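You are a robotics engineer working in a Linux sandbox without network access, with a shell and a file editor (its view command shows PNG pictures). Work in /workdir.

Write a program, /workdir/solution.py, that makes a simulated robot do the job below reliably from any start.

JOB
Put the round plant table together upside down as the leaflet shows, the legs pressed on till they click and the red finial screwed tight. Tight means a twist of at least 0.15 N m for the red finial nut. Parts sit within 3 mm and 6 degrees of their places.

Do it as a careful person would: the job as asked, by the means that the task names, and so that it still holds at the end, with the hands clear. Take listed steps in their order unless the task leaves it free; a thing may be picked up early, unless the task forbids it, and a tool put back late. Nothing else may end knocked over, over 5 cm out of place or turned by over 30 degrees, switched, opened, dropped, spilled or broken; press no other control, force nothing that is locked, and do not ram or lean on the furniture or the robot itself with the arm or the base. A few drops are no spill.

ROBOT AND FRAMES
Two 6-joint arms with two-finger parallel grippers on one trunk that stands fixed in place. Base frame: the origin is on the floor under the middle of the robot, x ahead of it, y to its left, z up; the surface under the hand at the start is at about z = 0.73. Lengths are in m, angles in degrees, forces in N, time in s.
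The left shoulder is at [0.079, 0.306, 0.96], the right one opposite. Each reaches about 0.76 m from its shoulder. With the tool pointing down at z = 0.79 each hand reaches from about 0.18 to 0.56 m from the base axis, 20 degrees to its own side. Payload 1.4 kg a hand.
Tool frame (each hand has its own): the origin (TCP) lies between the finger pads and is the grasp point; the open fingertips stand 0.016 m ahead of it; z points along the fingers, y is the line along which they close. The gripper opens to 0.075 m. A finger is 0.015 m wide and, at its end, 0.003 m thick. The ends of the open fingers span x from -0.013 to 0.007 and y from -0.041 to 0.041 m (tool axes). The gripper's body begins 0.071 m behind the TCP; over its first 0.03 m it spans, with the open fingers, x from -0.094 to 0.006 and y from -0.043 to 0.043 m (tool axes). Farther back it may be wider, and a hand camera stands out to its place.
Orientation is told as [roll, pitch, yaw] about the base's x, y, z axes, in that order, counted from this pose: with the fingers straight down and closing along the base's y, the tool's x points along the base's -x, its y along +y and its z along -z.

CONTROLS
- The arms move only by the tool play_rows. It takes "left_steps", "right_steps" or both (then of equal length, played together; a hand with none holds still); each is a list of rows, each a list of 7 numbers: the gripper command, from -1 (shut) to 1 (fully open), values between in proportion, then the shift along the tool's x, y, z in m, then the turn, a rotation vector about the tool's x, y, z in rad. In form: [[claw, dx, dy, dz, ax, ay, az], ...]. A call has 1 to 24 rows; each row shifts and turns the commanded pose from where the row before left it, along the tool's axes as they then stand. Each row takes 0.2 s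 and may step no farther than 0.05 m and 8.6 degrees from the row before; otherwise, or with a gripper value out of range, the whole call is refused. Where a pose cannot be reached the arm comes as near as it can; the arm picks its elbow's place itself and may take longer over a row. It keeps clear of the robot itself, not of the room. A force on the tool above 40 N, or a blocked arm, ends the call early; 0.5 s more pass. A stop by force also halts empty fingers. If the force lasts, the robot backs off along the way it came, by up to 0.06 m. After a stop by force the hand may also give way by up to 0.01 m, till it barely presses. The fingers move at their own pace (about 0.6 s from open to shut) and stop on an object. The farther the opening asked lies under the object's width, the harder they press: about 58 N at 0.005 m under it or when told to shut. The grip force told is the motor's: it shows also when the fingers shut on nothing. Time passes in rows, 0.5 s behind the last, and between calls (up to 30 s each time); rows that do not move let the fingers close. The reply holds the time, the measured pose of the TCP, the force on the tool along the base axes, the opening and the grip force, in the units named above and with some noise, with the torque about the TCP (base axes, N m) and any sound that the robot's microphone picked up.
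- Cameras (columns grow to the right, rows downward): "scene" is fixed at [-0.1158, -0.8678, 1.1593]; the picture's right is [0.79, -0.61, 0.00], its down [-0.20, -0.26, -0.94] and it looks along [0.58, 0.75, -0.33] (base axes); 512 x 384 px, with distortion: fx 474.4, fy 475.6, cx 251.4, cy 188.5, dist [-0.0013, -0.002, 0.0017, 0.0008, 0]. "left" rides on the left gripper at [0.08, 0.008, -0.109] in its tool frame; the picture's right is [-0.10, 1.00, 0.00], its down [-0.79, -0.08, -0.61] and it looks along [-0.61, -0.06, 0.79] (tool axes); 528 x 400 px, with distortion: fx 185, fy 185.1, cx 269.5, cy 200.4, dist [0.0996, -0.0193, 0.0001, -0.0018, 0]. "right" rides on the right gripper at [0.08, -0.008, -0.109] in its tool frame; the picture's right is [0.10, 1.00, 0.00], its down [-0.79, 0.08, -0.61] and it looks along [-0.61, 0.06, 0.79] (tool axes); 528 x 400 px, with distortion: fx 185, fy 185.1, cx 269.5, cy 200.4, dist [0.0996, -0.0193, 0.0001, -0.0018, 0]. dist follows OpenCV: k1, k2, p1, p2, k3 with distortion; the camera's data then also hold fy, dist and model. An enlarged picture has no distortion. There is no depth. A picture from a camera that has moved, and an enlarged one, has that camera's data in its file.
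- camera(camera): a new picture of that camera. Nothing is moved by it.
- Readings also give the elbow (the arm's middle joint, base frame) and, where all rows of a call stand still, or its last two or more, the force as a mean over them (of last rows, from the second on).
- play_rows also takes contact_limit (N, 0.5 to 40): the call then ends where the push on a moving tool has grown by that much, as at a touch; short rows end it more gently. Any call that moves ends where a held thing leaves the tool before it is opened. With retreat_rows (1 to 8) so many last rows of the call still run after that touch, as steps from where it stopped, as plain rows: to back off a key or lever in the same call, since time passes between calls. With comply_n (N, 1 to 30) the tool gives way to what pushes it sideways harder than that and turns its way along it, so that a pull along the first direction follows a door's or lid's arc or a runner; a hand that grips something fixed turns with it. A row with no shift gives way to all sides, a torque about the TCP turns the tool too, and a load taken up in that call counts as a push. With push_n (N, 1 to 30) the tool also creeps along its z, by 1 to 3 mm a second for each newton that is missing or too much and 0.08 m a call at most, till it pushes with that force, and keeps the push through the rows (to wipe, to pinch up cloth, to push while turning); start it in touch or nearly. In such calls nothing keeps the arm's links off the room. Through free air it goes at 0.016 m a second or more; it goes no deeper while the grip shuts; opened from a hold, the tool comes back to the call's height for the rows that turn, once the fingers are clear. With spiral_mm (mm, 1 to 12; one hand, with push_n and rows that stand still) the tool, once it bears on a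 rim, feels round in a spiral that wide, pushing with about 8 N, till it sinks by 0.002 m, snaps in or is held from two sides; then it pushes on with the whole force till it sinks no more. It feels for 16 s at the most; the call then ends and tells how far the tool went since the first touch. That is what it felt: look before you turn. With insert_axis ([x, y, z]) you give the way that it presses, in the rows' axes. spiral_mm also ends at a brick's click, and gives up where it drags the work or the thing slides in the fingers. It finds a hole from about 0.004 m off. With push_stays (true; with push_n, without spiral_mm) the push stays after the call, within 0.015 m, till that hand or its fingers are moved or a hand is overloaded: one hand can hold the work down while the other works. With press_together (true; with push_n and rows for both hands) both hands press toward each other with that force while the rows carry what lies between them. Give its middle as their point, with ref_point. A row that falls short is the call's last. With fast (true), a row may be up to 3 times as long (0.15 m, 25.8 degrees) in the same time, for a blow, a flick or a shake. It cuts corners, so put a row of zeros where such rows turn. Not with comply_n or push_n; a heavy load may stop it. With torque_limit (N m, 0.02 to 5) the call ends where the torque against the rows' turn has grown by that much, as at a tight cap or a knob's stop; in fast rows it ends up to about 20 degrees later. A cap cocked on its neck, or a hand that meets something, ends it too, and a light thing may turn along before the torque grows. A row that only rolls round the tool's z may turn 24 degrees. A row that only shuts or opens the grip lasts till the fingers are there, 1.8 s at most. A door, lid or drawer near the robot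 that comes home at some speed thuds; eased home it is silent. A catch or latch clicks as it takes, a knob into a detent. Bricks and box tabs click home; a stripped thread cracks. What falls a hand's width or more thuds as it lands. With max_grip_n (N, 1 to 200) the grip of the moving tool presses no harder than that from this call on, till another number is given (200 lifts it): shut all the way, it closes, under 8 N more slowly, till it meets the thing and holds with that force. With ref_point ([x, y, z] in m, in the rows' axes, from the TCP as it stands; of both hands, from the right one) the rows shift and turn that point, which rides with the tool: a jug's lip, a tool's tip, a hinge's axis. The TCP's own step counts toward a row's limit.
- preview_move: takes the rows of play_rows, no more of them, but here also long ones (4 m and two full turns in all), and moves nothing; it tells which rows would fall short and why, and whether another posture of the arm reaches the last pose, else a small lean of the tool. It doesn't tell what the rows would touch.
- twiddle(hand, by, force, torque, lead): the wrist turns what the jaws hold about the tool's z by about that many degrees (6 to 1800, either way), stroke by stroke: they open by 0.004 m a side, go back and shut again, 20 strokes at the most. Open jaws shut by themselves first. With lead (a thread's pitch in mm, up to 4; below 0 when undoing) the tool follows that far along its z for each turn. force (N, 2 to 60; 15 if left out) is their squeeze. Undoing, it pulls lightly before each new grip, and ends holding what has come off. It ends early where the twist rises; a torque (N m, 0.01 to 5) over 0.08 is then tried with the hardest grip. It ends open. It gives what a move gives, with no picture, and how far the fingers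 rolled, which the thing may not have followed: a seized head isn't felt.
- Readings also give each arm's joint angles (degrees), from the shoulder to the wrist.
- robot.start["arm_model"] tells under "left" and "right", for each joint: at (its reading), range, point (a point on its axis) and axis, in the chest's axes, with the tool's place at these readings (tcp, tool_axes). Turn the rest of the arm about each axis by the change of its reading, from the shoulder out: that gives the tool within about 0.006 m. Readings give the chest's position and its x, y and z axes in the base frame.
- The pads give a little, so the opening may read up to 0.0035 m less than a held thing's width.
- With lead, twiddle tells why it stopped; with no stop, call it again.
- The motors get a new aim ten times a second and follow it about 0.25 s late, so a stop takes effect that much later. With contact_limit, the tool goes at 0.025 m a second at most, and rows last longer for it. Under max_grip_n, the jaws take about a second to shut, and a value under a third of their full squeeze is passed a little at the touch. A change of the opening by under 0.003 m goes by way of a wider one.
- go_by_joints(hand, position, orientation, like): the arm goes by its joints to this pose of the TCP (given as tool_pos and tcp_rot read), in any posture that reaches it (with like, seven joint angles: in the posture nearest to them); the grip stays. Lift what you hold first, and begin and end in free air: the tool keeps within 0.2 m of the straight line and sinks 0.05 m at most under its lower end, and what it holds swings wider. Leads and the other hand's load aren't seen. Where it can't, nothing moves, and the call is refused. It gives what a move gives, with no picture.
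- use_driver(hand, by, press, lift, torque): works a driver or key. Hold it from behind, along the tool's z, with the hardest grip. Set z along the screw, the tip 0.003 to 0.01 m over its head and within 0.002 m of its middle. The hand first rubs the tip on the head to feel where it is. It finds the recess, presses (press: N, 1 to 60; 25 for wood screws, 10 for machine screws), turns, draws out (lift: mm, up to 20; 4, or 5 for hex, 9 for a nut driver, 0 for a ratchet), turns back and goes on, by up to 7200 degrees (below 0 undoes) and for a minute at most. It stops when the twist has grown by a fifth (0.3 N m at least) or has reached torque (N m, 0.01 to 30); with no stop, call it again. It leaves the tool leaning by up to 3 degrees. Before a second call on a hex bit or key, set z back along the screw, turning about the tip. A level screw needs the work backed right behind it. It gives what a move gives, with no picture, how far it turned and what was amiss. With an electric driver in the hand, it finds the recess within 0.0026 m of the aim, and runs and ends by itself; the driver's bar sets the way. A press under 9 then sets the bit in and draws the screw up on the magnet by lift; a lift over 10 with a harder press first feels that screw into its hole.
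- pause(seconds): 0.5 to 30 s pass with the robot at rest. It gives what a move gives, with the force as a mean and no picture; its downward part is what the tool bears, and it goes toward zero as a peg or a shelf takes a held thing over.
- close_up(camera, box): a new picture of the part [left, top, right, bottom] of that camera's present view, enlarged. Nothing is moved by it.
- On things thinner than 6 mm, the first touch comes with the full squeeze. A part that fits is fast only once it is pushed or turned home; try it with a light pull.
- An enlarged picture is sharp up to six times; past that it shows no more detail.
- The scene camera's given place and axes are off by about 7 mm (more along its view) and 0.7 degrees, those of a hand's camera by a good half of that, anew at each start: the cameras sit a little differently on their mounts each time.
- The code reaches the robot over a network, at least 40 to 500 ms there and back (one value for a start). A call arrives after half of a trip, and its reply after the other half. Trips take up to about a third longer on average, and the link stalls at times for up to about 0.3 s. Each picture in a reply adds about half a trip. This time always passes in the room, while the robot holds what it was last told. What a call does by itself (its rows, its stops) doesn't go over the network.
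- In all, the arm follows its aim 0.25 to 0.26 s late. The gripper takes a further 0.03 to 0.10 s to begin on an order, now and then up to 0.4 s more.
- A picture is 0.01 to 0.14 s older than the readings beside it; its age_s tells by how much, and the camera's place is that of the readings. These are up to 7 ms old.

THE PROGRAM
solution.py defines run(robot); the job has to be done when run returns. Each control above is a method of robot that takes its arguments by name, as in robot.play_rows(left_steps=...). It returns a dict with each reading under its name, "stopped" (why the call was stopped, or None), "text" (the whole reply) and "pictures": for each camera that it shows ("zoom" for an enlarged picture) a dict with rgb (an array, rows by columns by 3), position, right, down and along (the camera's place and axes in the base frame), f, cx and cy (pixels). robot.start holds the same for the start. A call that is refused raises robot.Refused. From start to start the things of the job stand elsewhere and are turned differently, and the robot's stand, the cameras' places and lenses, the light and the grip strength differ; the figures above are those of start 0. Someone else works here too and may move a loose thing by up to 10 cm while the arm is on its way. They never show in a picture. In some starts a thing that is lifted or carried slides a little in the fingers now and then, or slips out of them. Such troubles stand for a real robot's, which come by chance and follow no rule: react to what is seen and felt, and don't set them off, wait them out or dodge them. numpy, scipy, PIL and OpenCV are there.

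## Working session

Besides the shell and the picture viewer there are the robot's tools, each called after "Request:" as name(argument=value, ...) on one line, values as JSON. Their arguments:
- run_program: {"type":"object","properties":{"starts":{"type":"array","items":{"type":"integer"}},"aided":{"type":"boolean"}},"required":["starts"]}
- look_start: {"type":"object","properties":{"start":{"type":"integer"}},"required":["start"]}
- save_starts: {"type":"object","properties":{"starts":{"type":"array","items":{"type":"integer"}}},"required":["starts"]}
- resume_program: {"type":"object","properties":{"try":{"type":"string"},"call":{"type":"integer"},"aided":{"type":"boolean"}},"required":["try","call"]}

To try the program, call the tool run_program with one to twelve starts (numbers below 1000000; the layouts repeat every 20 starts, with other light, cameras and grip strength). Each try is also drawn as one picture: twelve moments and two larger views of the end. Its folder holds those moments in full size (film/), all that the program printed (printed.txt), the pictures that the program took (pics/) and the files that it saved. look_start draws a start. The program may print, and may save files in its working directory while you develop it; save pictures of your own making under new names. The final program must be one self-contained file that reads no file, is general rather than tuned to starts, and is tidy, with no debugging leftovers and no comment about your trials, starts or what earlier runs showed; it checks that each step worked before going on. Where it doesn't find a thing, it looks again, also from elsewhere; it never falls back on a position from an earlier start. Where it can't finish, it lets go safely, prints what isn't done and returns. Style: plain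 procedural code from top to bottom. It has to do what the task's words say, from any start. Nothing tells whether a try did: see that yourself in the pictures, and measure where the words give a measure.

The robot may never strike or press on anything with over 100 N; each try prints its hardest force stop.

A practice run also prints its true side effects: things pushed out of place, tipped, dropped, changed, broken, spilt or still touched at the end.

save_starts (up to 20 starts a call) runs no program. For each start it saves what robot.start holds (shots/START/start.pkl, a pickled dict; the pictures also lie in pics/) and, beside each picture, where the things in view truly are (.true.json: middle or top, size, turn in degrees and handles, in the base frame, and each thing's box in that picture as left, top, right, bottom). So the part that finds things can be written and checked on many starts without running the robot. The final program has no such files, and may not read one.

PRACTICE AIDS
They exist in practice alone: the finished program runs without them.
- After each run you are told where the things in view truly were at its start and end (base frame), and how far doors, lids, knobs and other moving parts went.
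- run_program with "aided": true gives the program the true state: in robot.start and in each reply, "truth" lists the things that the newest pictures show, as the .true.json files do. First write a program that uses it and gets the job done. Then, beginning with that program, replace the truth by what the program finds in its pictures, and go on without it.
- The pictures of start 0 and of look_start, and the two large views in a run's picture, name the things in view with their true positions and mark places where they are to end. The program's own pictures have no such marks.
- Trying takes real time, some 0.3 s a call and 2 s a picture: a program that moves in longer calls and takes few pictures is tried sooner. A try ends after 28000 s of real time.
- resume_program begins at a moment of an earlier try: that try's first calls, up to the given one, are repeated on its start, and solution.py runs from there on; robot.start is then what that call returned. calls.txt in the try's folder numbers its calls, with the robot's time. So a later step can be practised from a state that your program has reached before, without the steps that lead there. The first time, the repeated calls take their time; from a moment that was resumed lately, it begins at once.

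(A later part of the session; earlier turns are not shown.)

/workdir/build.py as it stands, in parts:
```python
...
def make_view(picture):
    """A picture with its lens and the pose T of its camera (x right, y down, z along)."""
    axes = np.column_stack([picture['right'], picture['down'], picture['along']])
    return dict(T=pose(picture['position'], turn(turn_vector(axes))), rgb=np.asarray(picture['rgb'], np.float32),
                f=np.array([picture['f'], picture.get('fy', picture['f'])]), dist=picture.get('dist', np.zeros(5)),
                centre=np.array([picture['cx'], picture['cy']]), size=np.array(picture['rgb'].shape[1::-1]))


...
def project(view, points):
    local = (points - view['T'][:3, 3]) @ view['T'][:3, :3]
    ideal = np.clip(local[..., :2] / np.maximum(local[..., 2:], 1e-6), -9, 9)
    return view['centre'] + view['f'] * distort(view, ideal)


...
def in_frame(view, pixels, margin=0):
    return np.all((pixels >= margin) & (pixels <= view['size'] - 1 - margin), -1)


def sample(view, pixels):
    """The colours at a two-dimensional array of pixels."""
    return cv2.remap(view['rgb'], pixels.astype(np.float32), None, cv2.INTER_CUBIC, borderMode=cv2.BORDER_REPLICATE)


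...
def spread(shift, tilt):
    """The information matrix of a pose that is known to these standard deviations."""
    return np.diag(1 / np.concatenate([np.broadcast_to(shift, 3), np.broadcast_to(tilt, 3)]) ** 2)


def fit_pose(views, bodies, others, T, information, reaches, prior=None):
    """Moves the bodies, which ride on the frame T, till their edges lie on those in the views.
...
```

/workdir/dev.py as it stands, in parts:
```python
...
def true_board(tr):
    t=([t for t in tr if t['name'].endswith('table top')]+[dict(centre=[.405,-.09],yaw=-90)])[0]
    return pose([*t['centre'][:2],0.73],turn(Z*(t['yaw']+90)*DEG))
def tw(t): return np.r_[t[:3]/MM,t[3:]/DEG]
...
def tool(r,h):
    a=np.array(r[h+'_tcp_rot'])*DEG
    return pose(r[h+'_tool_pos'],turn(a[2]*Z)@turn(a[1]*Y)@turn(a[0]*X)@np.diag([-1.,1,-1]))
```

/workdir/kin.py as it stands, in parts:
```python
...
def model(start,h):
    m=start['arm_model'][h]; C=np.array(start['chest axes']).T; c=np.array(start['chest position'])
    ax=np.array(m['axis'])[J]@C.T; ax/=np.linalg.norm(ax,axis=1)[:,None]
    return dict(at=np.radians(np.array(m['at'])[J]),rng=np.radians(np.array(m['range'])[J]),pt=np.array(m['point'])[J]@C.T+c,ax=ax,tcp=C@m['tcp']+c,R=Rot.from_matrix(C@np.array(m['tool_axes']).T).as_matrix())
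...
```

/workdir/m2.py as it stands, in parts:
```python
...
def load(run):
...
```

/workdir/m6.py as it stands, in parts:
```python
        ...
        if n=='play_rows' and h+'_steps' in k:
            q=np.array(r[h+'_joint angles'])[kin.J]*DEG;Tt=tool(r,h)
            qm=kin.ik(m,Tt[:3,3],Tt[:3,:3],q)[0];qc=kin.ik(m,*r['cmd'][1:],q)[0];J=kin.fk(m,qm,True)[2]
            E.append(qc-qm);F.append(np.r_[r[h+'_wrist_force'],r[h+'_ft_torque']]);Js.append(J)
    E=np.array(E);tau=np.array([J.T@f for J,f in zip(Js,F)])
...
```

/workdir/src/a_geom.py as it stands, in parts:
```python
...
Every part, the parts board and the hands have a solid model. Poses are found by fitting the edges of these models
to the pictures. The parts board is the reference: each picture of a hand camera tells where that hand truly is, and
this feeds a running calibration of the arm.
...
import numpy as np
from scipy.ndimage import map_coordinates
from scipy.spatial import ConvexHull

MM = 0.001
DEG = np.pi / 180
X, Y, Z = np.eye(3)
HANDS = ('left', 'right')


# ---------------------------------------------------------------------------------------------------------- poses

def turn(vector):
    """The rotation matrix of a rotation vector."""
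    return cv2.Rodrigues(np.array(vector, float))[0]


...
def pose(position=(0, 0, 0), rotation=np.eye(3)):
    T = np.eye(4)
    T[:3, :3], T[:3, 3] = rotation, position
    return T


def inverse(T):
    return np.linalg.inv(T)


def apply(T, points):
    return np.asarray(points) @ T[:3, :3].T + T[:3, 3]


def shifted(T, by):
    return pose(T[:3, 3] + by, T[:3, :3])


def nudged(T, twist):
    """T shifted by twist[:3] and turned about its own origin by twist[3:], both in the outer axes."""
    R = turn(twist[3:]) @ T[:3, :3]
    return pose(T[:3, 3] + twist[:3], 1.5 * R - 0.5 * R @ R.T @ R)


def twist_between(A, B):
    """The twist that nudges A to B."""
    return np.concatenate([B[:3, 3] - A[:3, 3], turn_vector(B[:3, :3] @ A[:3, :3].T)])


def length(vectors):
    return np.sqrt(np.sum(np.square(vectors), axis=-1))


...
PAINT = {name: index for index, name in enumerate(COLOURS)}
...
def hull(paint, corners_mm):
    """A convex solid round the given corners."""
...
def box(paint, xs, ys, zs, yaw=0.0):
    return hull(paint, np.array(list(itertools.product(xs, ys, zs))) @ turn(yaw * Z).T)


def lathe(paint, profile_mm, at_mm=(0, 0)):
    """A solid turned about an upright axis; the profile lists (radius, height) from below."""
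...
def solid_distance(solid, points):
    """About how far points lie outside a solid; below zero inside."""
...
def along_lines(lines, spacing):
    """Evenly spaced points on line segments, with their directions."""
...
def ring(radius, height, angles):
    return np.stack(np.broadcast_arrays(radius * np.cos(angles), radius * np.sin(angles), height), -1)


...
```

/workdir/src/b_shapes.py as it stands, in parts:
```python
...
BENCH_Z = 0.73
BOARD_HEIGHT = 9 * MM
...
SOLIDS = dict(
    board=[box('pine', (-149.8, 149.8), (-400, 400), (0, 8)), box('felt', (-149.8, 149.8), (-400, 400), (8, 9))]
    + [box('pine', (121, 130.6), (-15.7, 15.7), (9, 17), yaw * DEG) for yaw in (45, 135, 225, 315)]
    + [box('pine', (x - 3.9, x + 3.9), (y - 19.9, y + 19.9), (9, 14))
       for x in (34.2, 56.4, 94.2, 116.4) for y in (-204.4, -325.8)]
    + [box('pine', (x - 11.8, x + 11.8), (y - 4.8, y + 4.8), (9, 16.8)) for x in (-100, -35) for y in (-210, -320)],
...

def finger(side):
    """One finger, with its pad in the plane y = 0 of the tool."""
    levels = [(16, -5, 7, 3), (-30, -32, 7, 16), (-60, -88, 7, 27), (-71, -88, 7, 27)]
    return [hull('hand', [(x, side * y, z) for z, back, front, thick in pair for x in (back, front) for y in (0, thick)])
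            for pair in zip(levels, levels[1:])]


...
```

View /workdir/v/m.png

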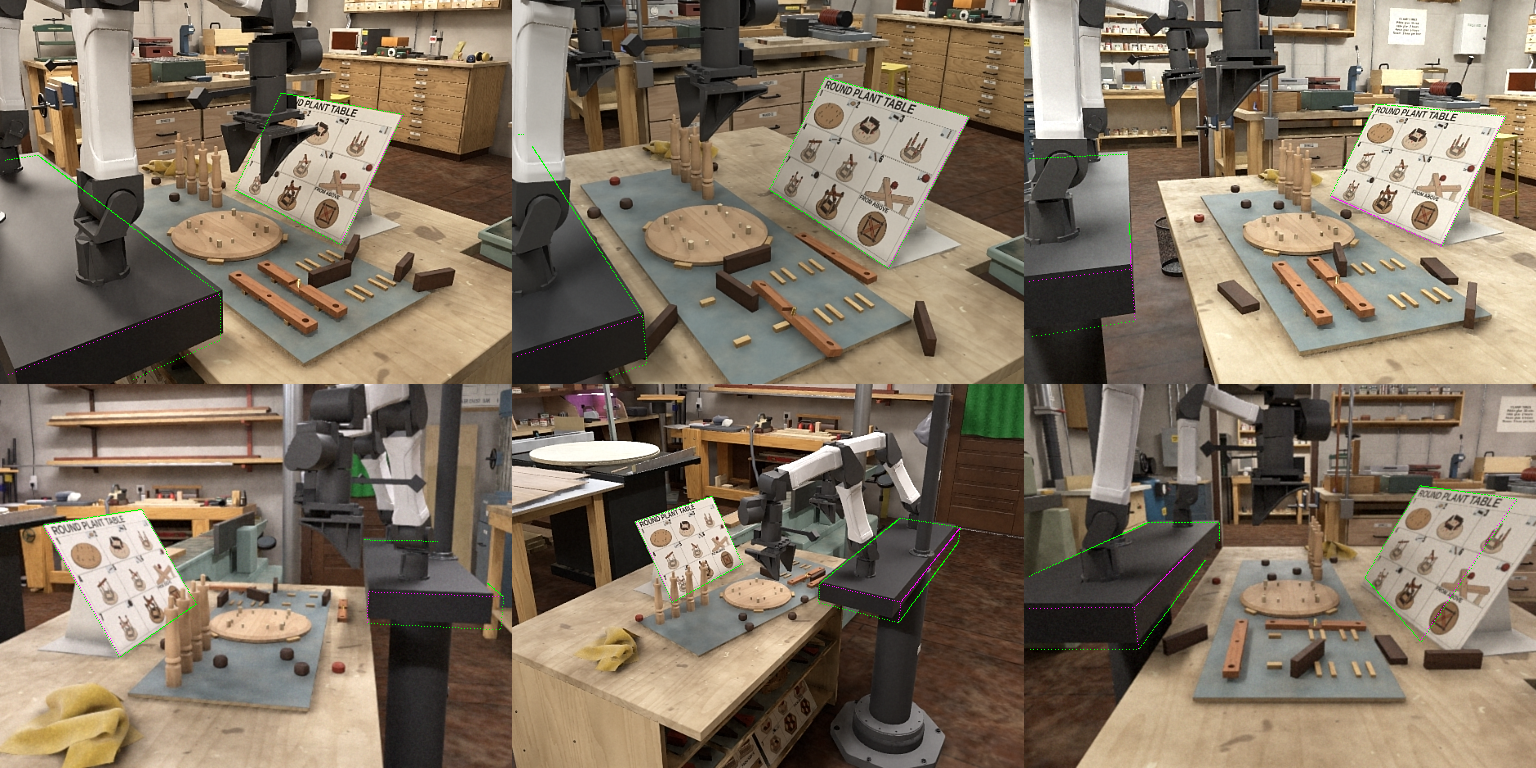

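```bash
cd /workdir; python3 - <<'E'
s=open('src/b_shapes.py').read()
s=s[:s.index("def finger")]+'''LEAFLET = [box('paper', (0, 3), (-214, 214), (0, 304))]
LEAFLET_LEAN = 30 * DEG
STAND = [box('hand', (-100, 162), (-430, 430), (782, 850))]


def finger(side):
    """One finger, with its pad in the plane y = 0 of the tool: slices of (z, back x, front x, thickness)."""
    slices = [(16, -3, 7, 3), (-30, -34, 7, 16), (-52, -68, 7, 25), (-66, -90, 7, 27)]
    return [hull('hand', [(x, side * y, z) for z, *xs, thick in pair for x in xs for y in (0, thick)])
            for pair in zip(slices, slices[1:])]


def surface_points(solids, spacing):
    """Points all over the surface of these solids, corners and edges first."""
    points = []
    for solid in solids:
        if 'planes' in solid:
            points += [solid['corners'], along_lines(solid['edges'], spacing / 2)[0]]
            steps = np.linspace(0, 1, 2 + int(4 * solid['reach'] / spacing))
            shares = np.array([(a, b, 1 - a - b) for a in steps for b in steps if a + b <= 1])
            points += list(shares @ solid['corners'][ConvexHull(solid['corners']).simplices])
        else:
            profile = np.column_stack([solid['radii'], solid['heights']])
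            for radius, height in [*profile, *along_lines(np.stack([profile[:-1], profile[1:]], 1), spacing)[0]]:
                angles = np.linspace(0, 2 * np.pi, 4 + int(10 * radius / spacing), endpoint=False)
                points.append(solid['foot'] + ring(radius, height, angles))
    points, kept = np.vstack(points), []
    while len(points):
        kept.append(points[0])
        points = points[length(points - points[0]) > 0.75 * spacing]
    return np.array(kept)


FINGERS = {side: finger(side) for side in (-1, 1)}
PALM = [box('hand', (-90, 6), (-43, 43), (-90, -64)), box('hand', (-94, -70), (-15, 15), (-115, -90)),
        lathe('hand', [(30, -200), (30, -90)], (-44, 0))]
CAMERA_BOOM = [lathe('hand', [(8, -131), (18, -121), (18, -108), (8, -98)], (84, 0)),
               hull('hand', [(x, y, z + rise) for x, rise in ((-15, -10), (70, 0)) for y in (-6, 6) for z in (-121, -109)])]
FINGER_POINTS = {side: np.vstack([solids[0]['corners'], surface_points(solids[:1], 6 * MM),
                                  surface_points(solids[1:], 13 * MM)]) for side, solids in FINGERS.items()}
PALM_POINTS = surface_points(PALM, 20 * MM)
BOOM_POINTS = surface_points(CAMERA_BOOM, 13 * MM)
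POINTS = {kind: surface_points([s for s in solids if s['paint'] != PAINT['hole']], 8 * MM)
          for kind, solids in SOLIDS.items() if kind not in ('board', 'top')}


def make_body(kind, T, **more):
    return dict(kind=kind, solids=SOLIDS[kind], T=T, **more)


def hand_bodies(T, opening):
    fingers = [dict(solids=FINGERS[side], T=T @ pose(side * opening / 2 * Y)) for side in (-1, 1)]
    return fingers + [dict(solids=PALM, T=T)]
'''
open('src/b_shapes.py','w').write(s)
E
cat > src/d_arm.py <<'E'


# ----------------------------------------------------------------------------------------------- the arms' model

JOINT_AXES = (2, 1, 1, 1, 2, 0)
LINKS = np.array([(0, 0, 0), (0.02, 0, 0), (0, 0, 0.264), (0.245, 0, 0.06), (0.074, 0, 0), (0, 0, 0)])
TOOL = pose((0.1663, 0, -0.044), turn(90 * DEG * Y))
LOWEST = np.array([-110, -60, -62, -85, -80, -114]) * DEG
HIGHEST = np.array([110, 114, 78, 85, 80, 114]) * DEG
LEVERS = np.array([0.45, 0.45, 0.4, 0.25, 0.18, 0.1])
FRICTION = np.array([0.2, 0.6, 0.4, 0.4, 0.45, 0.4]) * DEG
STIFFNESS = np.array([80.0, 80.0, 80.0, 10.0, 10.0, 10.0])
FULL_OPENING = 0.075

# An arm's errors, six numbers each: joint offsets, sag per N m, backlash, the base's pose, the tool's pose, and a
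# rest that holds only near the present posture.
ERROR_GUESS = np.array([[0] * 6, [0, 0.08, 0.18, 0.45, 0.4, 0], [-0.15, -0.05, -0.04, -0.04, -0.08, -0.05],
                        [0] * 6, [0] * 6, [0] * 6]) * DEG
ERROR_SPREAD = np.array([[1.6 * DEG] * 6, np.array([0.01, 0.07, 0.13, 0.25, 0.3, 0.3]) * DEG, [0.05 * DEG] * 6,
                         [8 * MM] * 3 + [DEG] * 3, [3 * MM] * 3 + [0.5 * DEG] * 3, [0.7 * MM] * 3 + [0.15 * DEG] * 3])


def joint_frames(arm, angles):
    """The frames behind each joint, and the tool's, for any number of postures."""
    frames = [np.broadcast_to(pose(arm['base']), angles.shape[:-1] + (4, 4))]
    for joint, axis in enumerate(JOINT_AXES):
        step = np.tile(pose(LINKS[joint]), angles.shape[:-1] + (1, 1))
        a, b = (axis + 1) % 3, (axis + 2) % 3
        step[..., a, a] = step[..., b, b] = np.cos(angles[..., joint])
        step[..., b, a] = np.sin(angles[..., joint])
        step[..., a, b] = -step[..., b, a]
        frames.append(frames[-1] @ step)
    return frames[1:] + [frames[-1] @ TOOL]


def jacobian(frames, point):
    """How a point on the tool shifts and turns with each joint."""
    axes = np.stack([frame[..., :3, axis] for frame, axis in zip(frames, JOINT_AXES)], -2)
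    origins = np.stack([frame[..., :3, 3] for frame in frames[:6]], -2)
    return np.concatenate([np.cross(axes, point[..., None, :] - origins), axes], -1).swapaxes(-1, -2)


def joint_errors(arm, angles):
    frames = joint_frames(arm, angles)
    weights = [(1, LINKS[2] / 2, 13.0), (2, LINKS[3] / 2, 9.0), (3, LINKS[4] * 0.7, 4.5), (4, 0.06 * X, 10.0)]
    torque = sum(-weight * jacobian(frames, (frames[link] @ [*at, 1])[..., :3])[..., 2, :] * (np.arange(6) <= link)
                 for link, at, weight in weights)
    return arm['errors'][0] + arm['errors'][1] * torque + arm['errors'][2] * arm['lash']


def mountings(arm):
    """The true poses of an arm's base and tool, each counted from where the readings have it."""
    pivot = pose(arm['base'] + [0.3, 0, -0.15])
    return nudged(pivot, arm['errors'][3]) @ inverse(pivot), nudged(np.eye(4), arm['errors'][4] + arm['errors'][5])


def hand_pose(arm, angles=None):
    """Where the hand truly is at these joint readings."""
    angles = arm['angles'] if angles is None else angles
    base, tool = mountings(arm)
    return base @ joint_frames(arm, angles + joint_errors(arm, angles))[-1] @ tool


def posture_for(arm, T):
    """The joint readings that truly bring the hand to T (one pose or many); NaN where it is too far."""
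    base, tool = mountings(arm)
    wrist = inverse(base) @ T @ inverse(TOOL @ tool)
    x, y, z = np.moveaxis(wrist[..., :3, 3] - arm['base'], -1, 0)
    heading = np.arctan2(y, x)
    cos, sin = np.cos(heading)[..., None], np.sin(heading)[..., None]
    ahead, aside = cos * wrist[..., 0, :3] + sin * wrist[..., 1, :3], cos * wrist[..., 1, :3] - sin * wrist[..., 0, :3]
    pitch = np.arctan2(-wrist[..., 2, 0], ahead[..., 0])
    out, up = np.hypot(x, y) - LINKS[1, 0] - LINKS[4, 0] * np.cos(pitch), z + LINKS[4, 0] * np.sin(pitch)
    upper, fore, span = LINKS[2, 2], length(LINKS[3]), np.hypot(out, up)
    cosine = (upper ** 2 + span ** 2 - fore ** 2) / (2 * upper * span)
    shoulder = np.pi / 2 - np.arctan2(up, out) - np.arccos(np.where(np.abs(cosine) < 1, cosine, np.nan))
    slope = np.arctan2(LINKS[3, 2], LINKS[3, 0]) - np.arctan2(up - upper * np.cos(shoulder),
                                                              out - upper * np.sin(shoulder))
    angles = np.stack([heading, shoulder, slope - shoulder, pitch - slope, np.arcsin(np.clip(aside[..., 0], -1, 1)),
                       np.arctan2(-aside[..., 2], aside[..., 1])], -1)
    return angles - joint_errors(arm, angles - arm['errors'][0])


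def room_in_joints(angles):
    """How far postures are from the nearest joint limit; below zero beyond it."""
    return np.nan_to_num(np.minimum(angles - LOWEST, HIGHEST - angles), nan=-1.0).min(-1)


def error_rates(arm):
    """How the hand's true pose changes with each of the arm's errors."""
    here, steps = hand_pose(arm), np.eye(36).reshape(36, 6, 6) * 0.002
    return np.column_stack([twist_between(here, hand_pose(dict(arm, errors=arm['errors'] + step))) / 0.002
                            for step in steps])


def learn_errors(arm, rates, T, won):
    """Takes it into the arm's calibration that a picture, with the information won, put the hand at T."""
    before = rates @ arm['doubt'] @ rates.T
    gain = arm['doubt'] @ rates.T @ np.linalg.inv(before)
    for _ in range(2):
        arm['errors'] = arm['errors'] + (gain @ twist_between(hand_pose(arm), T)).reshape(6, 6)
    doubt = arm['doubt'] - gain @ (before - np.linalg.inv(np.linalg.inv(before) + won)) @ gain.T
    arm['doubt'] = (doubt + doubt.T) / 2


def fade_rest(arm, kept):
    """Forgets a share of that part of the calibration which holds only for one posture."""
    arm['errors'][5] *= kept
    arm['doubt'][30:] *= kept
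    arm['doubt'][:, 30:] *= kept
    arm['doubt'][30:, 30:] += (1 - kept ** 2) * np.diag(ERROR_SPREAD[5] ** 2)


def read_arm(arm, reply):
    """Takes over an arm's readings; its joint angles are refined by the tool's pose, which is told more finely."""
    name = arm['name']
    roll, pitch, yaw = np.array(reply[name + '_tcp_rot']) * DEG
    arm['read'] = pose(reply[name + '_tool_pos'], turn(yaw * Z) @ turn(pitch * Y) @ turn(roll * X) @ turn(np.pi * Y))
    angles = (np.delete(reply[name + '_joint angles'], 2) - [0, 0, 90, 0, 90, 0]) * arm['signs'] * DEG
    frames = joint_frames(arm, angles)
    scale = np.repeat([12.0, 1.0], 3)
    rates = jacobian(frames, frames[-1][:3, 3]) * scale[:, None]
    angles += np.linalg.solve(rates.T @ rates + np.eye(6), rates.T @ (scale * twist_between(frames[-1], arm['read'])))
    moved = angles - arm.get('angles', angles)
    arm['lash'] = np.clip(arm['lash'] + moved / (0.15 * DEG), -1, 1)
    fade_rest(arm, np.exp(-length(moved) / 0.4))
    arm.update(angles=angles, moved=moved, opening=reply[name + '_opening'], squeeze=reply[name + '_grip_force'],
               force=np.array(reply.get(name + '_mean force', reply[name + '_wrist_force'])))


def make_arm(start, name):
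    side = 1 if name == 'left' else -1
    base = np.array([*start['arm_model'][name]['point'][0][:2], 0]) + start['chest position']
    arm = dict(name=name, side=side, base=base, signs=np.array([-side, 1, 1, 1, side, -side]), lash=np.zeros(6),
               errors=ERROR_GUESS.copy(), doubt=np.diag(ERROR_SPREAD.ravel() ** 2), claw=1.0, held=None,
               leads=np.array([-FRICTION, FRICTION]))
    read_arm(arm, start)
    arm.update(aim=arm['angles'], mount=inverse(arm['read']) @ make_view(start['pictures'][name])['T'])
    return arm


# ------------------------------------------------------------------------------------------- keeping clear of things

def other_arm(world, arm):
    return world['arms'][HANDS[arm['name'] == 'left']]


LIMBS = [lathe('hand', [(36, -30), (36, 295)]), hull('hand', [(x, y, z + x / 4) for x in (-35, 280) for y in (-36, 36)
                                                              for z in (-36, 50)]),
         box('hand', (0, 105), (-36, 36), (-32, 95))]


def arm_bodies(arm, angles=None):
    """An arm as an obstacle, with its hand, its camera and what it holds."""
    angles = arm['angles'] if angles is None else angles
    T, frames = hand_pose(arm, angles), joint_frames(arm, angles)
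    bodies = hand_bodies(T, arm['opening']) + [dict(solids=CAMERA_BOOM, T=T @ pose(arm['side'] * 8 * MM * Y))]
    bodies += [dict(solids=[limb], T=frame) for limb, frame in zip(LIMBS, frames[1:4])]
    return bodies + ([dict(arm['held'], T=T @ arm['grip'])] if arm['held'] else [])


def resting_parts(world):
    return [part for part in world['parts'] if not any(arm['held'] is part for arm in world['arms'].values())]


def without(bodies, *left_out):
    return [body for body in bodies if not any(body is other for other in left_out)]


def scenery(world):
    return [world['board'], world['top']] + world['fixtures'] + resting_parts(world)


def obstacles(world, arm):
    return scenery(world) + [dict(body, berth=0.02) for body in arm_bodies(other_arm(world, arm))]


def distances(bodies, points):
    """The distance of each point from the bench and from the bodies less their berth, up to 0.06 m."""
    flat = points.reshape(-1, 3)
    least = np.minimum(flat[:, 2] - BENCH_Z, 0.06)
    for body in bodies:
        middles = np.array([solid['middle'] for solid in body['solids']])
        reach = max(length(solid['middle'] - middles.mean(0)) + solid['reach'] for solid in body['solids'])
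        near = np.flatnonzero(length(flat - apply(body['T'], middles.mean(0))) < reach + 0.06)
        local = apply(inverse(body['T']), flat[near])
        for solid in body['solids'] if len(near) else []:
            close = np.abs(local[:, 2] - solid['middle'][2]) < solid['reach'] + 0.03
            found = solid_distance(solid, local[close]) - body.get('berth', 0)
            least[near[close]] = np.minimum(least[near[close]], found)
    return least.reshape(points.shape[:-1])


def hand_points(arm, opening):
    fingers = [FINGER_POINTS[side] + side * opening / 2 * Y for side in (-1, 1)]
    return np.vstack(fingers + [PALM_POINTS, BOOM_POINTS + arm['side'] * 8 * MM * Y])


def carried_points(arm):
    """The hand as it is now, with what it holds, in the tool's frame."""
    held = [apply(arm['grip'], POINTS[arm['held']['kind']])] if arm['held'] else []
    return np.vstack([hand_points(arm, arm['opening'])] + held)


def spread_out(poses, points):
    return points @ poses[:, :3, :3].swapaxes(1, 2) + poses[:, None, :3, 3]


def clearance(arm, postures, points, bodies):
    """For each posture, how far the tool's points, the wrist and the forearm stay from the bodies."""
    frames = joint_frames(arm, postures)
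    bones = np.concatenate([spread_out(frames[2], np.linspace(0.3, 1, 5)[:, None] * LINKS[3]),
                            spread_out(frames[3], np.array([(0.074, 0, 0.06), (0.04, 0, 0.04)]))], 1)
    found = distances(bodies, np.concatenate([bones, spread_out(hand_pose(arm, postures), points)], 1))
    return np.minimum(found[:, :bones.shape[1]].min(1) - 0.038, found.min(1))


def between(start, goal, step):
    count = max(2, int(length((goal - start) * LEVERS) / step) + 2)
    return start + np.linspace(0, 1, count)[:, None] * (goal - start)


def find_path(world, arm, goal):
    """Postures that lead to the goal well clear of everything: the shortest way through ever wider samples."""
    start, points, bodies = arm['angles'], carried_points(arm), obstacles(world, arm)
    ends = np.array([start, goal])
    at_ends = clearance(arm, ends, points, bodies)

    def free(postures, margin):
        away = length((postures[:, None] - ends) * LEVERS)
        needed = np.minimum(margin, (at_ends - 1.5 * MM + 0.1 * away).min(1))
        return clearance(arm, postures, points, bodies) >= needed

    random = np.random.default_rng(0)
    for count, scatter, margin in ((0, 0, 0.018), (40, 0.04, 0.018), (60, 0.09, 0.016), (100, 0.16, 0.010)):
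        samples = start + random.uniform(-0.2, 1.2, (count, 1)).clip(0, 1) * (goal - start)
        samples += (random.normal(size=(count, 6)) * [0.6, 1, 1, 0.5, 0.3, 0.3] - [0, 0.8, 0.5, 0, 0, 0]) * scatter / LEVERS
        nodes = np.vstack([ends, samples.clip(LOWEST, HIGHEST)])
        nodes = nodes[free(nodes, margin)]
        costs, cleared = length((nodes[:, None] - nodes) * LEVERS) + 0.02, set()
        for _ in range(count + 1):
            total, previous = dijkstra(costs, indices=1, return_predecessors=True)
            if np.isinf(total[0]):
                break
            way = [0]
            while way[-1] != 1:
                way.append(previous[way[-1]])
            for a, b in zip(way, way[1:]):
                if (a, b) not in cleared and not free(between(nodes[a], nodes[b], 0.015), margin).all():
                    costs[a, b] = costs[b, a] = np.inf
                    break
                cleared.add((a, b))
            else:
                return list(nodes[way[1:]])
    raise Setback('no clear way for the %s arm' % arm['name'])


# ------------------------------------------------------------------------------------------------ moving the arms

def take_reply(world, reply):
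    for arm in world['arms'].values():
        read_arm(arm, reply)
    world['heard'] += reply['text']
    return reply


def reset_aim(world, arm):
    """Makes the arm's commanded pose known, by ordering it to where it stands."""
    R = arm['read'][:3, :3] @ turn(np.pi * Y)
    angles = np.array([np.arctan2(R[2, 1], R[2, 2]), -np.arcsin(R[2, 0]), np.arctan2(R[1, 0], R[0, 0])]) / DEG
    like = np.insert(arm['angles'] * arm['signs'] / DEG + [0, 0, 90, 0, 90, 0], 2, 0)
    arm['aim'] = arm['angles']
    take_reply(world, world['robot'].go_by_joints(hand=arm['name'], position=arm['read'][:3, 3].tolist(),
                                                  orientation=angles.tolist(), like=like.tolist()))


def play(world, arm, aims, opening=None, pace=0.04, **options):
    """Leads the motors' aim through these postures, at up to pace metres a row."""
    if opening is not None:
        arm['claw'] = float(np.clip(2 * opening / FULL_OPENING - 1, -1, 1))
    steps = []
    for start, goal in zip([arm['aim'], *aims], aims):
        fine = joint_frames(arm, start + np.linspace(0, 1, 9)[:, None] * (goal - start))[-1]
        twists = np.array([twist_between(a, b) for a, b in zip(fine, fine[1:])])
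        count = 1 + int(8 * max(length(twists[:, :3]).max(), length(twists[:, 3:]).max() * 0.31) / pace)
        steps += [start + (goal - start) * (k + 1) / count for k in range(count)]
    for first in range(0, len(steps), 24):
        batch = steps[first:first + 24]
        poses = joint_frames(arm, np.array([arm['aim'], *batch]))[-1]
        rows = [[arm['claw'], *twist_between(np.eye(4), step).tolist()] for step in inverse(poses[:-1]) @ poses[1:]]
        reply = take_reply(world, world['robot'].play_rows(**{arm['name'] + '_steps': rows}, **options))
        arm['aim'] = batch[-1]
        if reply['stopped']:
            arm['aim'] = arm['angles']
            raise Setback('the %s arm was stopped: %s' % (arm['name'], reply['stopped']))


def follow(world, arm, postures, opening=None, pace=0.04):
    """Moves through these postures; the aim leads each joint by what its friction holds back."""
    aims, lead = [], (arm['aim'] - arm['angles']).clip(-FRICTION, FRICTION)
    for start, goal in zip([arm['angles'], *postures], postures):
        lead = np.where(np.abs(goal - start) > 0.05 * DEG, np.sign(goal - start) * FRICTION, lead)
        aims.append(goal + lead)
    arm['leads'] = np.array([-FRICTION, FRICTION])
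    play(world, arm, aims + aims[-1:], opening, pace)


def travel(world, arm, goal, opening=None):
    follow(world, arm, find_path(world, arm, goal), opening)


def inch(world, arm, goal):
    """One fine step towards a posture; learns by how much the aim has to lead each joint either way."""
    error = goal - arm['angles']
    wanted = np.sign(error) * (np.abs(error) * LEVERS > 0.25 * MM)
    rest = arm['angles'] + 0.7 * (arm['aim'] - arm['angles']) + 0.3 * arm['leads'].mean(0)
    play(world, arm, [np.where(wanted == 0, rest, goal + np.where(wanted > 0, arm['leads'][1], arm['leads'][0]))])
    lead = (arm['aim'] - arm['angles']).clip(-3 * FRICTION, 3 * FRICTION)
    for row, way in enumerate((-1, 1)):
        slid = way * arm['moved'] > 0.1 * DEG
        arm['leads'][row] = np.where(slid | (way * lead > way * arm['leads'][row]), lead, arm['leads'][row])
E
cat > src/e_look.py <<'E'


# -------------------------------------------------------------------------------------- finding the board and hands

def place_view(world, view):
    """Sets a view's camera where it truly is, and notes the hands that may hide things in it."""
    arm = world['arms'].get(view['camera'])
    if arm:
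        T = hand_pose(arm)
        own = hand_bodies(T, arm['opening']) + ([dict(arm['held'], T=T @ arm['grip'])] if arm['held'] else [])
        view.update(T=T @ arm['mount'], hands=own + arm_bodies(other_arm(world, arm)))
    else:
        view.update(T=world['scene'], hands=[body for arm in world['arms'].values() for body in arm_bodies(arm)])
    return view


def look(world, camera, points=None):
    """A new picture; with points, enlarged to just show them."""
    whole = place_view(world, dict(world['lenses'][camera]))
    if points is None:
        picture = world['robot'].camera(camera=camera)['pictures'][camera]
    else:
        pixels = project(whole, points).clip(0, whole['size'])
        half = whole['size'] * np.clip((np.ptp(pixels, axis=0) + 16) / whole['size'], 1 / 6, 1).max() / 2
        middle = np.clip((pixels.min(0) + pixels.max(0)) / 2, half, whole['size'] - half)
        frame = [int(round(edge)) for edge in (*(middle - half), *(middle + half))]
        picture = world['robot'].close_up(camera=camera, box=frame)['pictures']['zoom']
    return place_view(world, dict(make_view(picture), camera=camera))


def search_steps(reach):
    """Ever shorter reaches (px) for a fit whose first guess may be off by this much."""
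    reaches = [float(np.clip(reach, 4, 70))]
    while reaches[-1] > 3:
        reaches.append(max(3.0, reaches[-1] / 2.3))
    return reaches


def landmarks(world):
    return [world['board'], world['top']] + [part for part in resting_parts(world) if part.get('place')]


def fit_camera(world, views, T, information, reach):
    """Where the frame T, on which the views' camera rides, truly is, judged by the board and what is built on it."""
    known = landmarks(world)
    fit = fit_pose(views, known, without(scenery(world), *known), T, information, search_steps(reach))
    return dict(fit, T=nudged(T @ inverse(fit['T']) @ T, np.zeros(6)))


def locate_hand(world, arm, views):
    """Corrects the arm's calibration by pictures of its camera, and the pictures' poses with it."""
    rates = error_rates(arm)
    doubt = rates @ arm['doubt'] @ rates.T
    sway = np.sqrt(np.diag(doubt)[3:].max() + np.diag(doubt)[:3].max() / 0.2 ** 2)
    for widening in (1, 3):
        reach = 3 * widening * sway * max(view['f'][0] for view in views)
        fit = fit_camera(world, views, hand_pose(arm), np.linalg.inv(doubt) / widening ** 2, reach)
        note('locate', arm['name'], twist_between(hand_pose(arm), fit['T']), fit['share'], fit['count'])  # DEV
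        if fit['share'] > 0.55 and fit['count'] > 40:
            arm['doubt'][30:, 30:] += (widening ** 2 - 1) * np.diag(ERROR_SPREAD[5] ** 2)
            learn_errors(arm, rates, fit['T'], fit['won'])
            for view in views:
                place_view(world, view)
            return True
    return False


def find_board(world, view):
    """Finds the felt board with the round top on it in a view, and returns the camera's pose in the board's frame."""
    cell = 0.01
    xs, ys = np.meshgrid(np.arange(-0.3, 1.2, cell), np.arange(-1.2, 1.2, cell), indexing='ij')
    pixels = project(view, np.stack([xs, ys, np.full_like(xs, BENCH_Z + BOARD_HEIGHT)], -1))
    colours = sample(view, pixels)
    coolness = ((colours @ [-1, 0.5, 0.5] / (colours.sum(-1) + 30)).clip(-0.08, 0.01) + 0.035) * in_frame(view, pixels)
    offsets = np.stack(np.meshgrid(*[np.arange(-48, 49) * cell] * 2, [0], indexing='ij'), -1)[:, :, 0]
    guesses = []
    for yaw in np.arange(-90, 90, 3) * DEG:
        beyond = (np.abs(offsets @ turn(yaw * Z))[..., :2] - [0.15, 0.4]).max(-1)
        felt = (beyond < 0) & (length(offsets) > 0.12)
        wood = ~felt & (beyond < 0.05)
        match = cv2.filter2D(coolness, -1, felt / felt.sum() - wood / wood.sum(), borderType=cv2.BORDER_CONSTANT)
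        guesses.append((match.max(), xs.flat[match.argmax()], ys.flat[match.argmax()], yaw))
    fits = []
    for (_, x, y, yaw), flip in itertools.product(sorted(guesses)[-3:], (0, np.pi)):
        set_board(world, pose((x, y, BENCH_Z), turn((yaw + flip) * Z)))
        fit = fit_camera(world, [view], view['T'], spread(0.03, 2 * DEG), 0.03 * view['f'][0])
        fits.append(dict(fit, T=inverse(world['board']['T']) @ fit['T']))
    best = max(fits, key=lambda fit: fit['share'])
    return best['T'] if best['share'] > 0.55 and best['count'] > 60 else None


def set_board(world, T):
    world['board'], world['top'] = make_body('board', T), make_body('top', shifted(T, BOARD_HEIGHT * Z))


def level_pose(T, height):
    return pose((*T[:2, 3], height), turn(np.arctan2(T[1, 0], T[0, 0]) * Z))


def make_world(robot):
    start = robot.start
    lenses = {name: dict(make_view(picture), camera=name) for name, picture in start['pictures'].items()}
    return dict(robot=robot, arms={name: make_arm(start, name) for name in HANDS}, lenses=lenses, parts=[], heard='',
                scene=lenses['scene']['T'], fixtures=[dict(solids=STAND, T=np.eye(4), berth=8 * MM)])


def get_bearings(world):
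    """Finds the board and the true poses of the three cameras."""
    camera = find_board(world, place_view(world, dict(world['lenses']['scene'])))
    board = level_pose(world['scene'] @ inverse(camera), BENCH_Z)
    set_board(world, board)
    offsets = []
    for arm in world['arms'].values():
        kept = dict(errors=arm['errors'].copy(), doubt=arm['doubt'].copy())
        if locate_hand(world, arm, [place_view(world, dict(world['lenses'][arm['name']]))]):
            offsets.append(twist_between(hand_pose(arm), arm['read'])[:3] * [1, 1, 0])
        arm.update(kept)
    set_board(world, shifted(board, np.mean(offsets or [0], 0)))
    world['scene'] = world['board']['T'] @ camera
    for arm in world['arms'].values():
        locate_hand(world, arm, [place_view(world, dict(world['lenses'][arm['name']]))])
E
python3 - <<'E'
s=open('/workdir/src/a_geom.py').read()
s=s.replace("from scipy.ndimage import map_coordinates\n","from scipy.sparse.csgraph import dijkstra\n")
s=s.replace("HANDS = ('left', 'right')\n",'''HANDS = ('left', 'right')


class Setback(Exception):
    """A step did not work out; the job goes on from what is seen then."""
''')
open('/workdir/src/a_geom.py','w').write(s)
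E
cat > src/y_dev.py <<'E'


# DEVBLOCK
import pickle, time, traceback
NOTES = []
CLOCK = [0.0, 0]
ECHO = [False]
def fmt(a):
    if isinstance(a, np.ndarray):
        if a.shape == (6,): return '[%.1f %.1f %.1f|%.2f %.2f %.2f]' % (*(a[:3] / MM), *(a[3:] / DEG))
        if a.shape == (3,): return '(%.1f %.1f %.1f)' % tuple(a / MM)
        if a.shape == (4, 4): return '<%.1f %.1f %.1f yaw %.1f tilt %.1f>' % (*(a[:3, 3] / MM), np.arctan2(a[1, 0], a[0, 0]) / DEG, np.arccos(np.clip(a[2, 2], -1, 1)) / DEG)
        return np.array2string(a, precision=3, suppress_small=True)
    if isinstance(a, (float, np.floating)): return '%.3g' % a
    if isinstance(a, (list, tuple)): return '[' + ' '.join(fmt(b) for b in a) + ']'
    return str(a)
def note(*a):
    line = '%d %.0fs ' % (CLOCK[1], CLOCK[0]) + ' '.join(fmt(b) for b in a)
    NOTES.append(line)
    if ECHO[0]: print(line)
class Recorder:
    def __init__(self, robot):
        self.robot, self.start, self.Refused, self.log = robot, robot.start, robot.Refused, []
    def __getattr__(self, name):
        def call(**k):
            t = time.time()
            try:
                r = getattr(self.robot, name)(**k)
            except self.Refused as e:
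                self.log.append((name, k, str(e), 0)); note('REFUSED', name, e); raise
            self.log.append((name, k, r, time.time() - t))
            CLOCK[0] = r.get('clock', CLOCK[0]); CLOCK[1] = len(self.log)
            extra = [l for l in r['text'].split('\n') if not l.startswith(('clock', 'left_', 'right_', 'chest', 'taken', 'left joints', 'right joints')) and 'times; it has' not in l]
            if extra or r['stopped']: note('TEXT', name, r['stopped'], extra)
            return r
        return call
def dev_run(job, robot):
    rec = Recorder(robot); t = time.time(); c = time.process_time()
    try:
        job(rec)
    except Exception:
        print(traceback.format_exc()[-900:])
    print('calls', len(rec.log), 'pics', sum(n in ('camera', 'close_up') for n, *_ in rec.log), 'real %.0f cpu %.0f' % (time.time() - t, time.process_time() - c))
    open('notes.txt', 'w').write('\n'.join(NOTES) + '\n')
    slim = lambda r: r if isinstance(r, str) else dict(r, pictures={c: {k: v for k, v in p.items() if k != 'rgb'} for c, p in r['pictures'].items()})
    pickle.dump((rec.start, [(n, k, slim(r), t) for n, k, r, t in rec.log]), open('log.pkl', 'wb'))
E
cat > t2.py <<'E'
from dev import *
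import types
st,L=pickle.load(open('runs/005_start5/log.pkl','rb'))
for h in HANDS:
    arm=make_arm(st,h);E=[]
    for n,k,r,dt in L:
        if n=='play_rows' and h+'_steps' in k:
            a=(np.delete(r[h+'_joint angles'],2)-[0,0,90,0,90,0])*arm['signs']*DEG
            E.append(tw(twist_between(np.eye(4),inverse(joint_frames(arm,a)[-1])@tool(r,h))))
            read_arm(arm,r)
    print(np.mean(E,0),np.std(E,0),(posture_for(arm,hand_pose(arm))-arm['angles'])/DEG)
print(len(hand_points(arm,0.03)),{k:len(v) for k,v in POINTS.items()})
for s in range(20):
    st=pickle.load(open(f'shots/{s}/start.pkl','rb'));tr=json.load(open(f'shots/{s}/pics/000_scene.true.json'))['things'];B=true_board(tr)
    NOTES.clear();t=time.time()
    w=make_world(types.SimpleNamespace(start=st));get_bearings(w)
    print(s,fmt(twist_between(B,w['board']['T'])),[n[12:] for n in NOTES[-2:]],len(NOTES),'%.1f'%(time.time()-t))
E
time python3 t2.py
```

```text
[-0.23  0.1  -0.14 -0.01  0.02  0.01] [0.24 0.26 0.33 0.05 0.05 0.04] [-0.   -0.    0.01  0.02  0.   -0.  ]
[-0.15 -0.08 -0.22  0.   -0.01  0.01] [0.26 0.22 0.19 0.04 0.06 0.05] [-0.   -0.    0.    0.02  0.   -0.  ]
635 {'rail': 177, 'leg': 140, 'lower': 307, 'upper': 304, 'nut': 33, 'foot': 42}
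0 [5.1 -1.9 0.0|0.00 0.00 -0.34] ['left [16.6 8.0 23.3|1.20 0.07 0.54] 0.688 166', 'right [0.2 -3.3 9.0|-1.17 -3.05 0.25] 0.815 440'] 4 0.7
1 [-0.5 -0.8 0.0|0.00 0.00 -0.48] ['left [3.3 2.3 11.2|0.58 -1.98 0.52] 0.829 201', 'right [2.8 -0.4 7.6|1.03 -0.82 -3.88] 0.854 527'] 4 0.7
2 [-2.1 2.7 0.0|0.00 0.00 0.43] ['left [2.3 5.0 3.0|-0.20 -1.72 2.67] 0.829 192', 'right [4.3 -3.6 3.9|-1.86 0.12 1.83] 0.816 471'] 4 0.7
3 [-3.1 0.9 0.0|0.00 0.00 -0.22] ['left [7.2 2.0 4.3|-1.12 -1.48 0.08] 0.828 218', 'right [0.5 0.5 5.5|1.07 -2.12 3.49] 0.856 520'] 4 0.7
4 [1.5 -0.8 0.0|0.00 0.00 0.14] ['left [6.0 2.9 1.8|-0.44 -2.15 -1.17] 0.856 253', 'right [-0.3 -2.1 6.4|-1.51 -0.20 2.21] 0.806 426'] 4 0.7
5 [-9.0 2.6 0.0|0.00 0.00 0.79] ['left [9.1 6.7 72.2|4.85 0.73 -12.82] 0.345 139', 'right [2.5 0.4 5.5|-0.21 -2.39 2.50] 0.83 416'] 6 0.8
6 [-8.9 -3.5 0.0|0.00 0.00 -0.44] ['left [67.6 52.9 30.9|-6.79 11.70 -8.42] 0.441 151', 'right [3.7 -1.7 -0.1|-1.26 -0.91 1.66] 0.801 504'] 5 0.7
7 [-3.8 4.4 0.0|0.00 0.00 -0.31] ['left [-1.6 4.9 2.8|0.12 0.46 -0.83] 0.828 372', 'right [5.7 0.9 -3.2|-1.61 1.35 -3.75] 0.796 349'] 4 0.7
8 [8.5 5.9 0.0|0.00 0.00 0.84] ['left [3.3 1.2 12.1|1.23 0.23 -1.42] 0.842 228', 'right [25.8 -18.6 5.3|-1.50 -0.52 3.02] 0.619 187'] 5 0.6
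9 [-0.3 -2.3 0.0|0.00 0.00 0.01] ['left [-0.0 1.4 4.5|1.20 -2.83 0.62] 0.825 338', 'right [3.9 4.8 1.5|1.40 -2.29 1.02] 0.826 419'] 4 0.7
10 [0.0 3.4 0.0|0.00 0.00 0.31] ['left [2.0 -1.0 -0.8|-2.86 0.46 0.05] 0.841 253', 'right [5.5 2.8 6.1|-1.16 -1.13 -0.74] 0.8 444'] 4 0.7
11 [0.9 -4.0 0.0|0.00 0.00 -0.50] ['left [8.0 3.8 4.1|1.48 -3.91 1.97] 0.868 174', 'right [0.1 -2.5 6.4|-0.88 -3.21 -2.78] 0.812 427'] 4 0.6
12 [1.0 -0.6 0.0|0.00 0.00 0.15] ['left [5.5 0.1 8.2|-0.94 -1.86 1.04] 0.867 295', 'right [1.2 1.7 4.9|-0.39 0.65 0.01] 0.814 439'] 4 0.7
13 [5.2 -2.7 0.0|0.00 0.00 0.01] ['left [-0.3 5.0 12.5|2.14 -3.66 -1.72] 0.817 201', 'right [7.1 -3.1 1.9|0.17 -2.66 -2.43] 0.84 487'] 4 0.7
14 [0.5 1.6 0.0|0.00 0.00 0.46] ['left [-0.7 2.9 11.0|1.07 -1.85 -1.56] 0.834 229', 'right [4.6 -1.4 4.9|-1.08 0.47 -1.52] 0.859 526'] 4 0.7
15 [5.0 4.5 0.0|0.00 0.00 0.23] ['left [12.2 29.3 -39.1|-6.06 -11.25 -8.64] 0.27 90.6', 'right [3.7 0.9 12.2|-0.23 -2.42 2.91] 0.821 519'] 6 0.8
16 [-0.7 -3.5 0.0|0.00 0.00 -0.08] ['left [5.3 1.0 5.8|1.01 -2.31 -3.02] 0.833 242', 'right [0.9 0.5 10.9|0.51 -4.90 2.96] 0.83 474'] 4 0.7
17 [4.5 -2.2 0.0|0.00 0.00 -0.38] ['left [1.8 -1.2 4.9|1.32 -2.13 1.54] 0.807 312', 'right [1.9 6.9 1.0|2.91 0.10 -2.48] 0.793 408'] 4 0.6
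18 [0.5 2.3 0.0|0.00 0.00 -0.07] ['left [2.5 0.5 8.6|-1.60 -2.04 -1.69] 0.818 243', 'right [5.2 1.6 11.0|0.23 -0.28 1.43] 0.846 526'] 4 0.6
19 [-0.2 -0.7 0.0|0.00 0.00 0.29] ['left [3.3 4.7 9.2|-0.73 -4.58 0.35] 0.823 202', 'right [3.9 -2.5 5.2|-1.35 -0.40 3.26] 0.838 526'] 4 0.6
real	0m14.089s
user	0m14.168s
sys	0m0.080s
```

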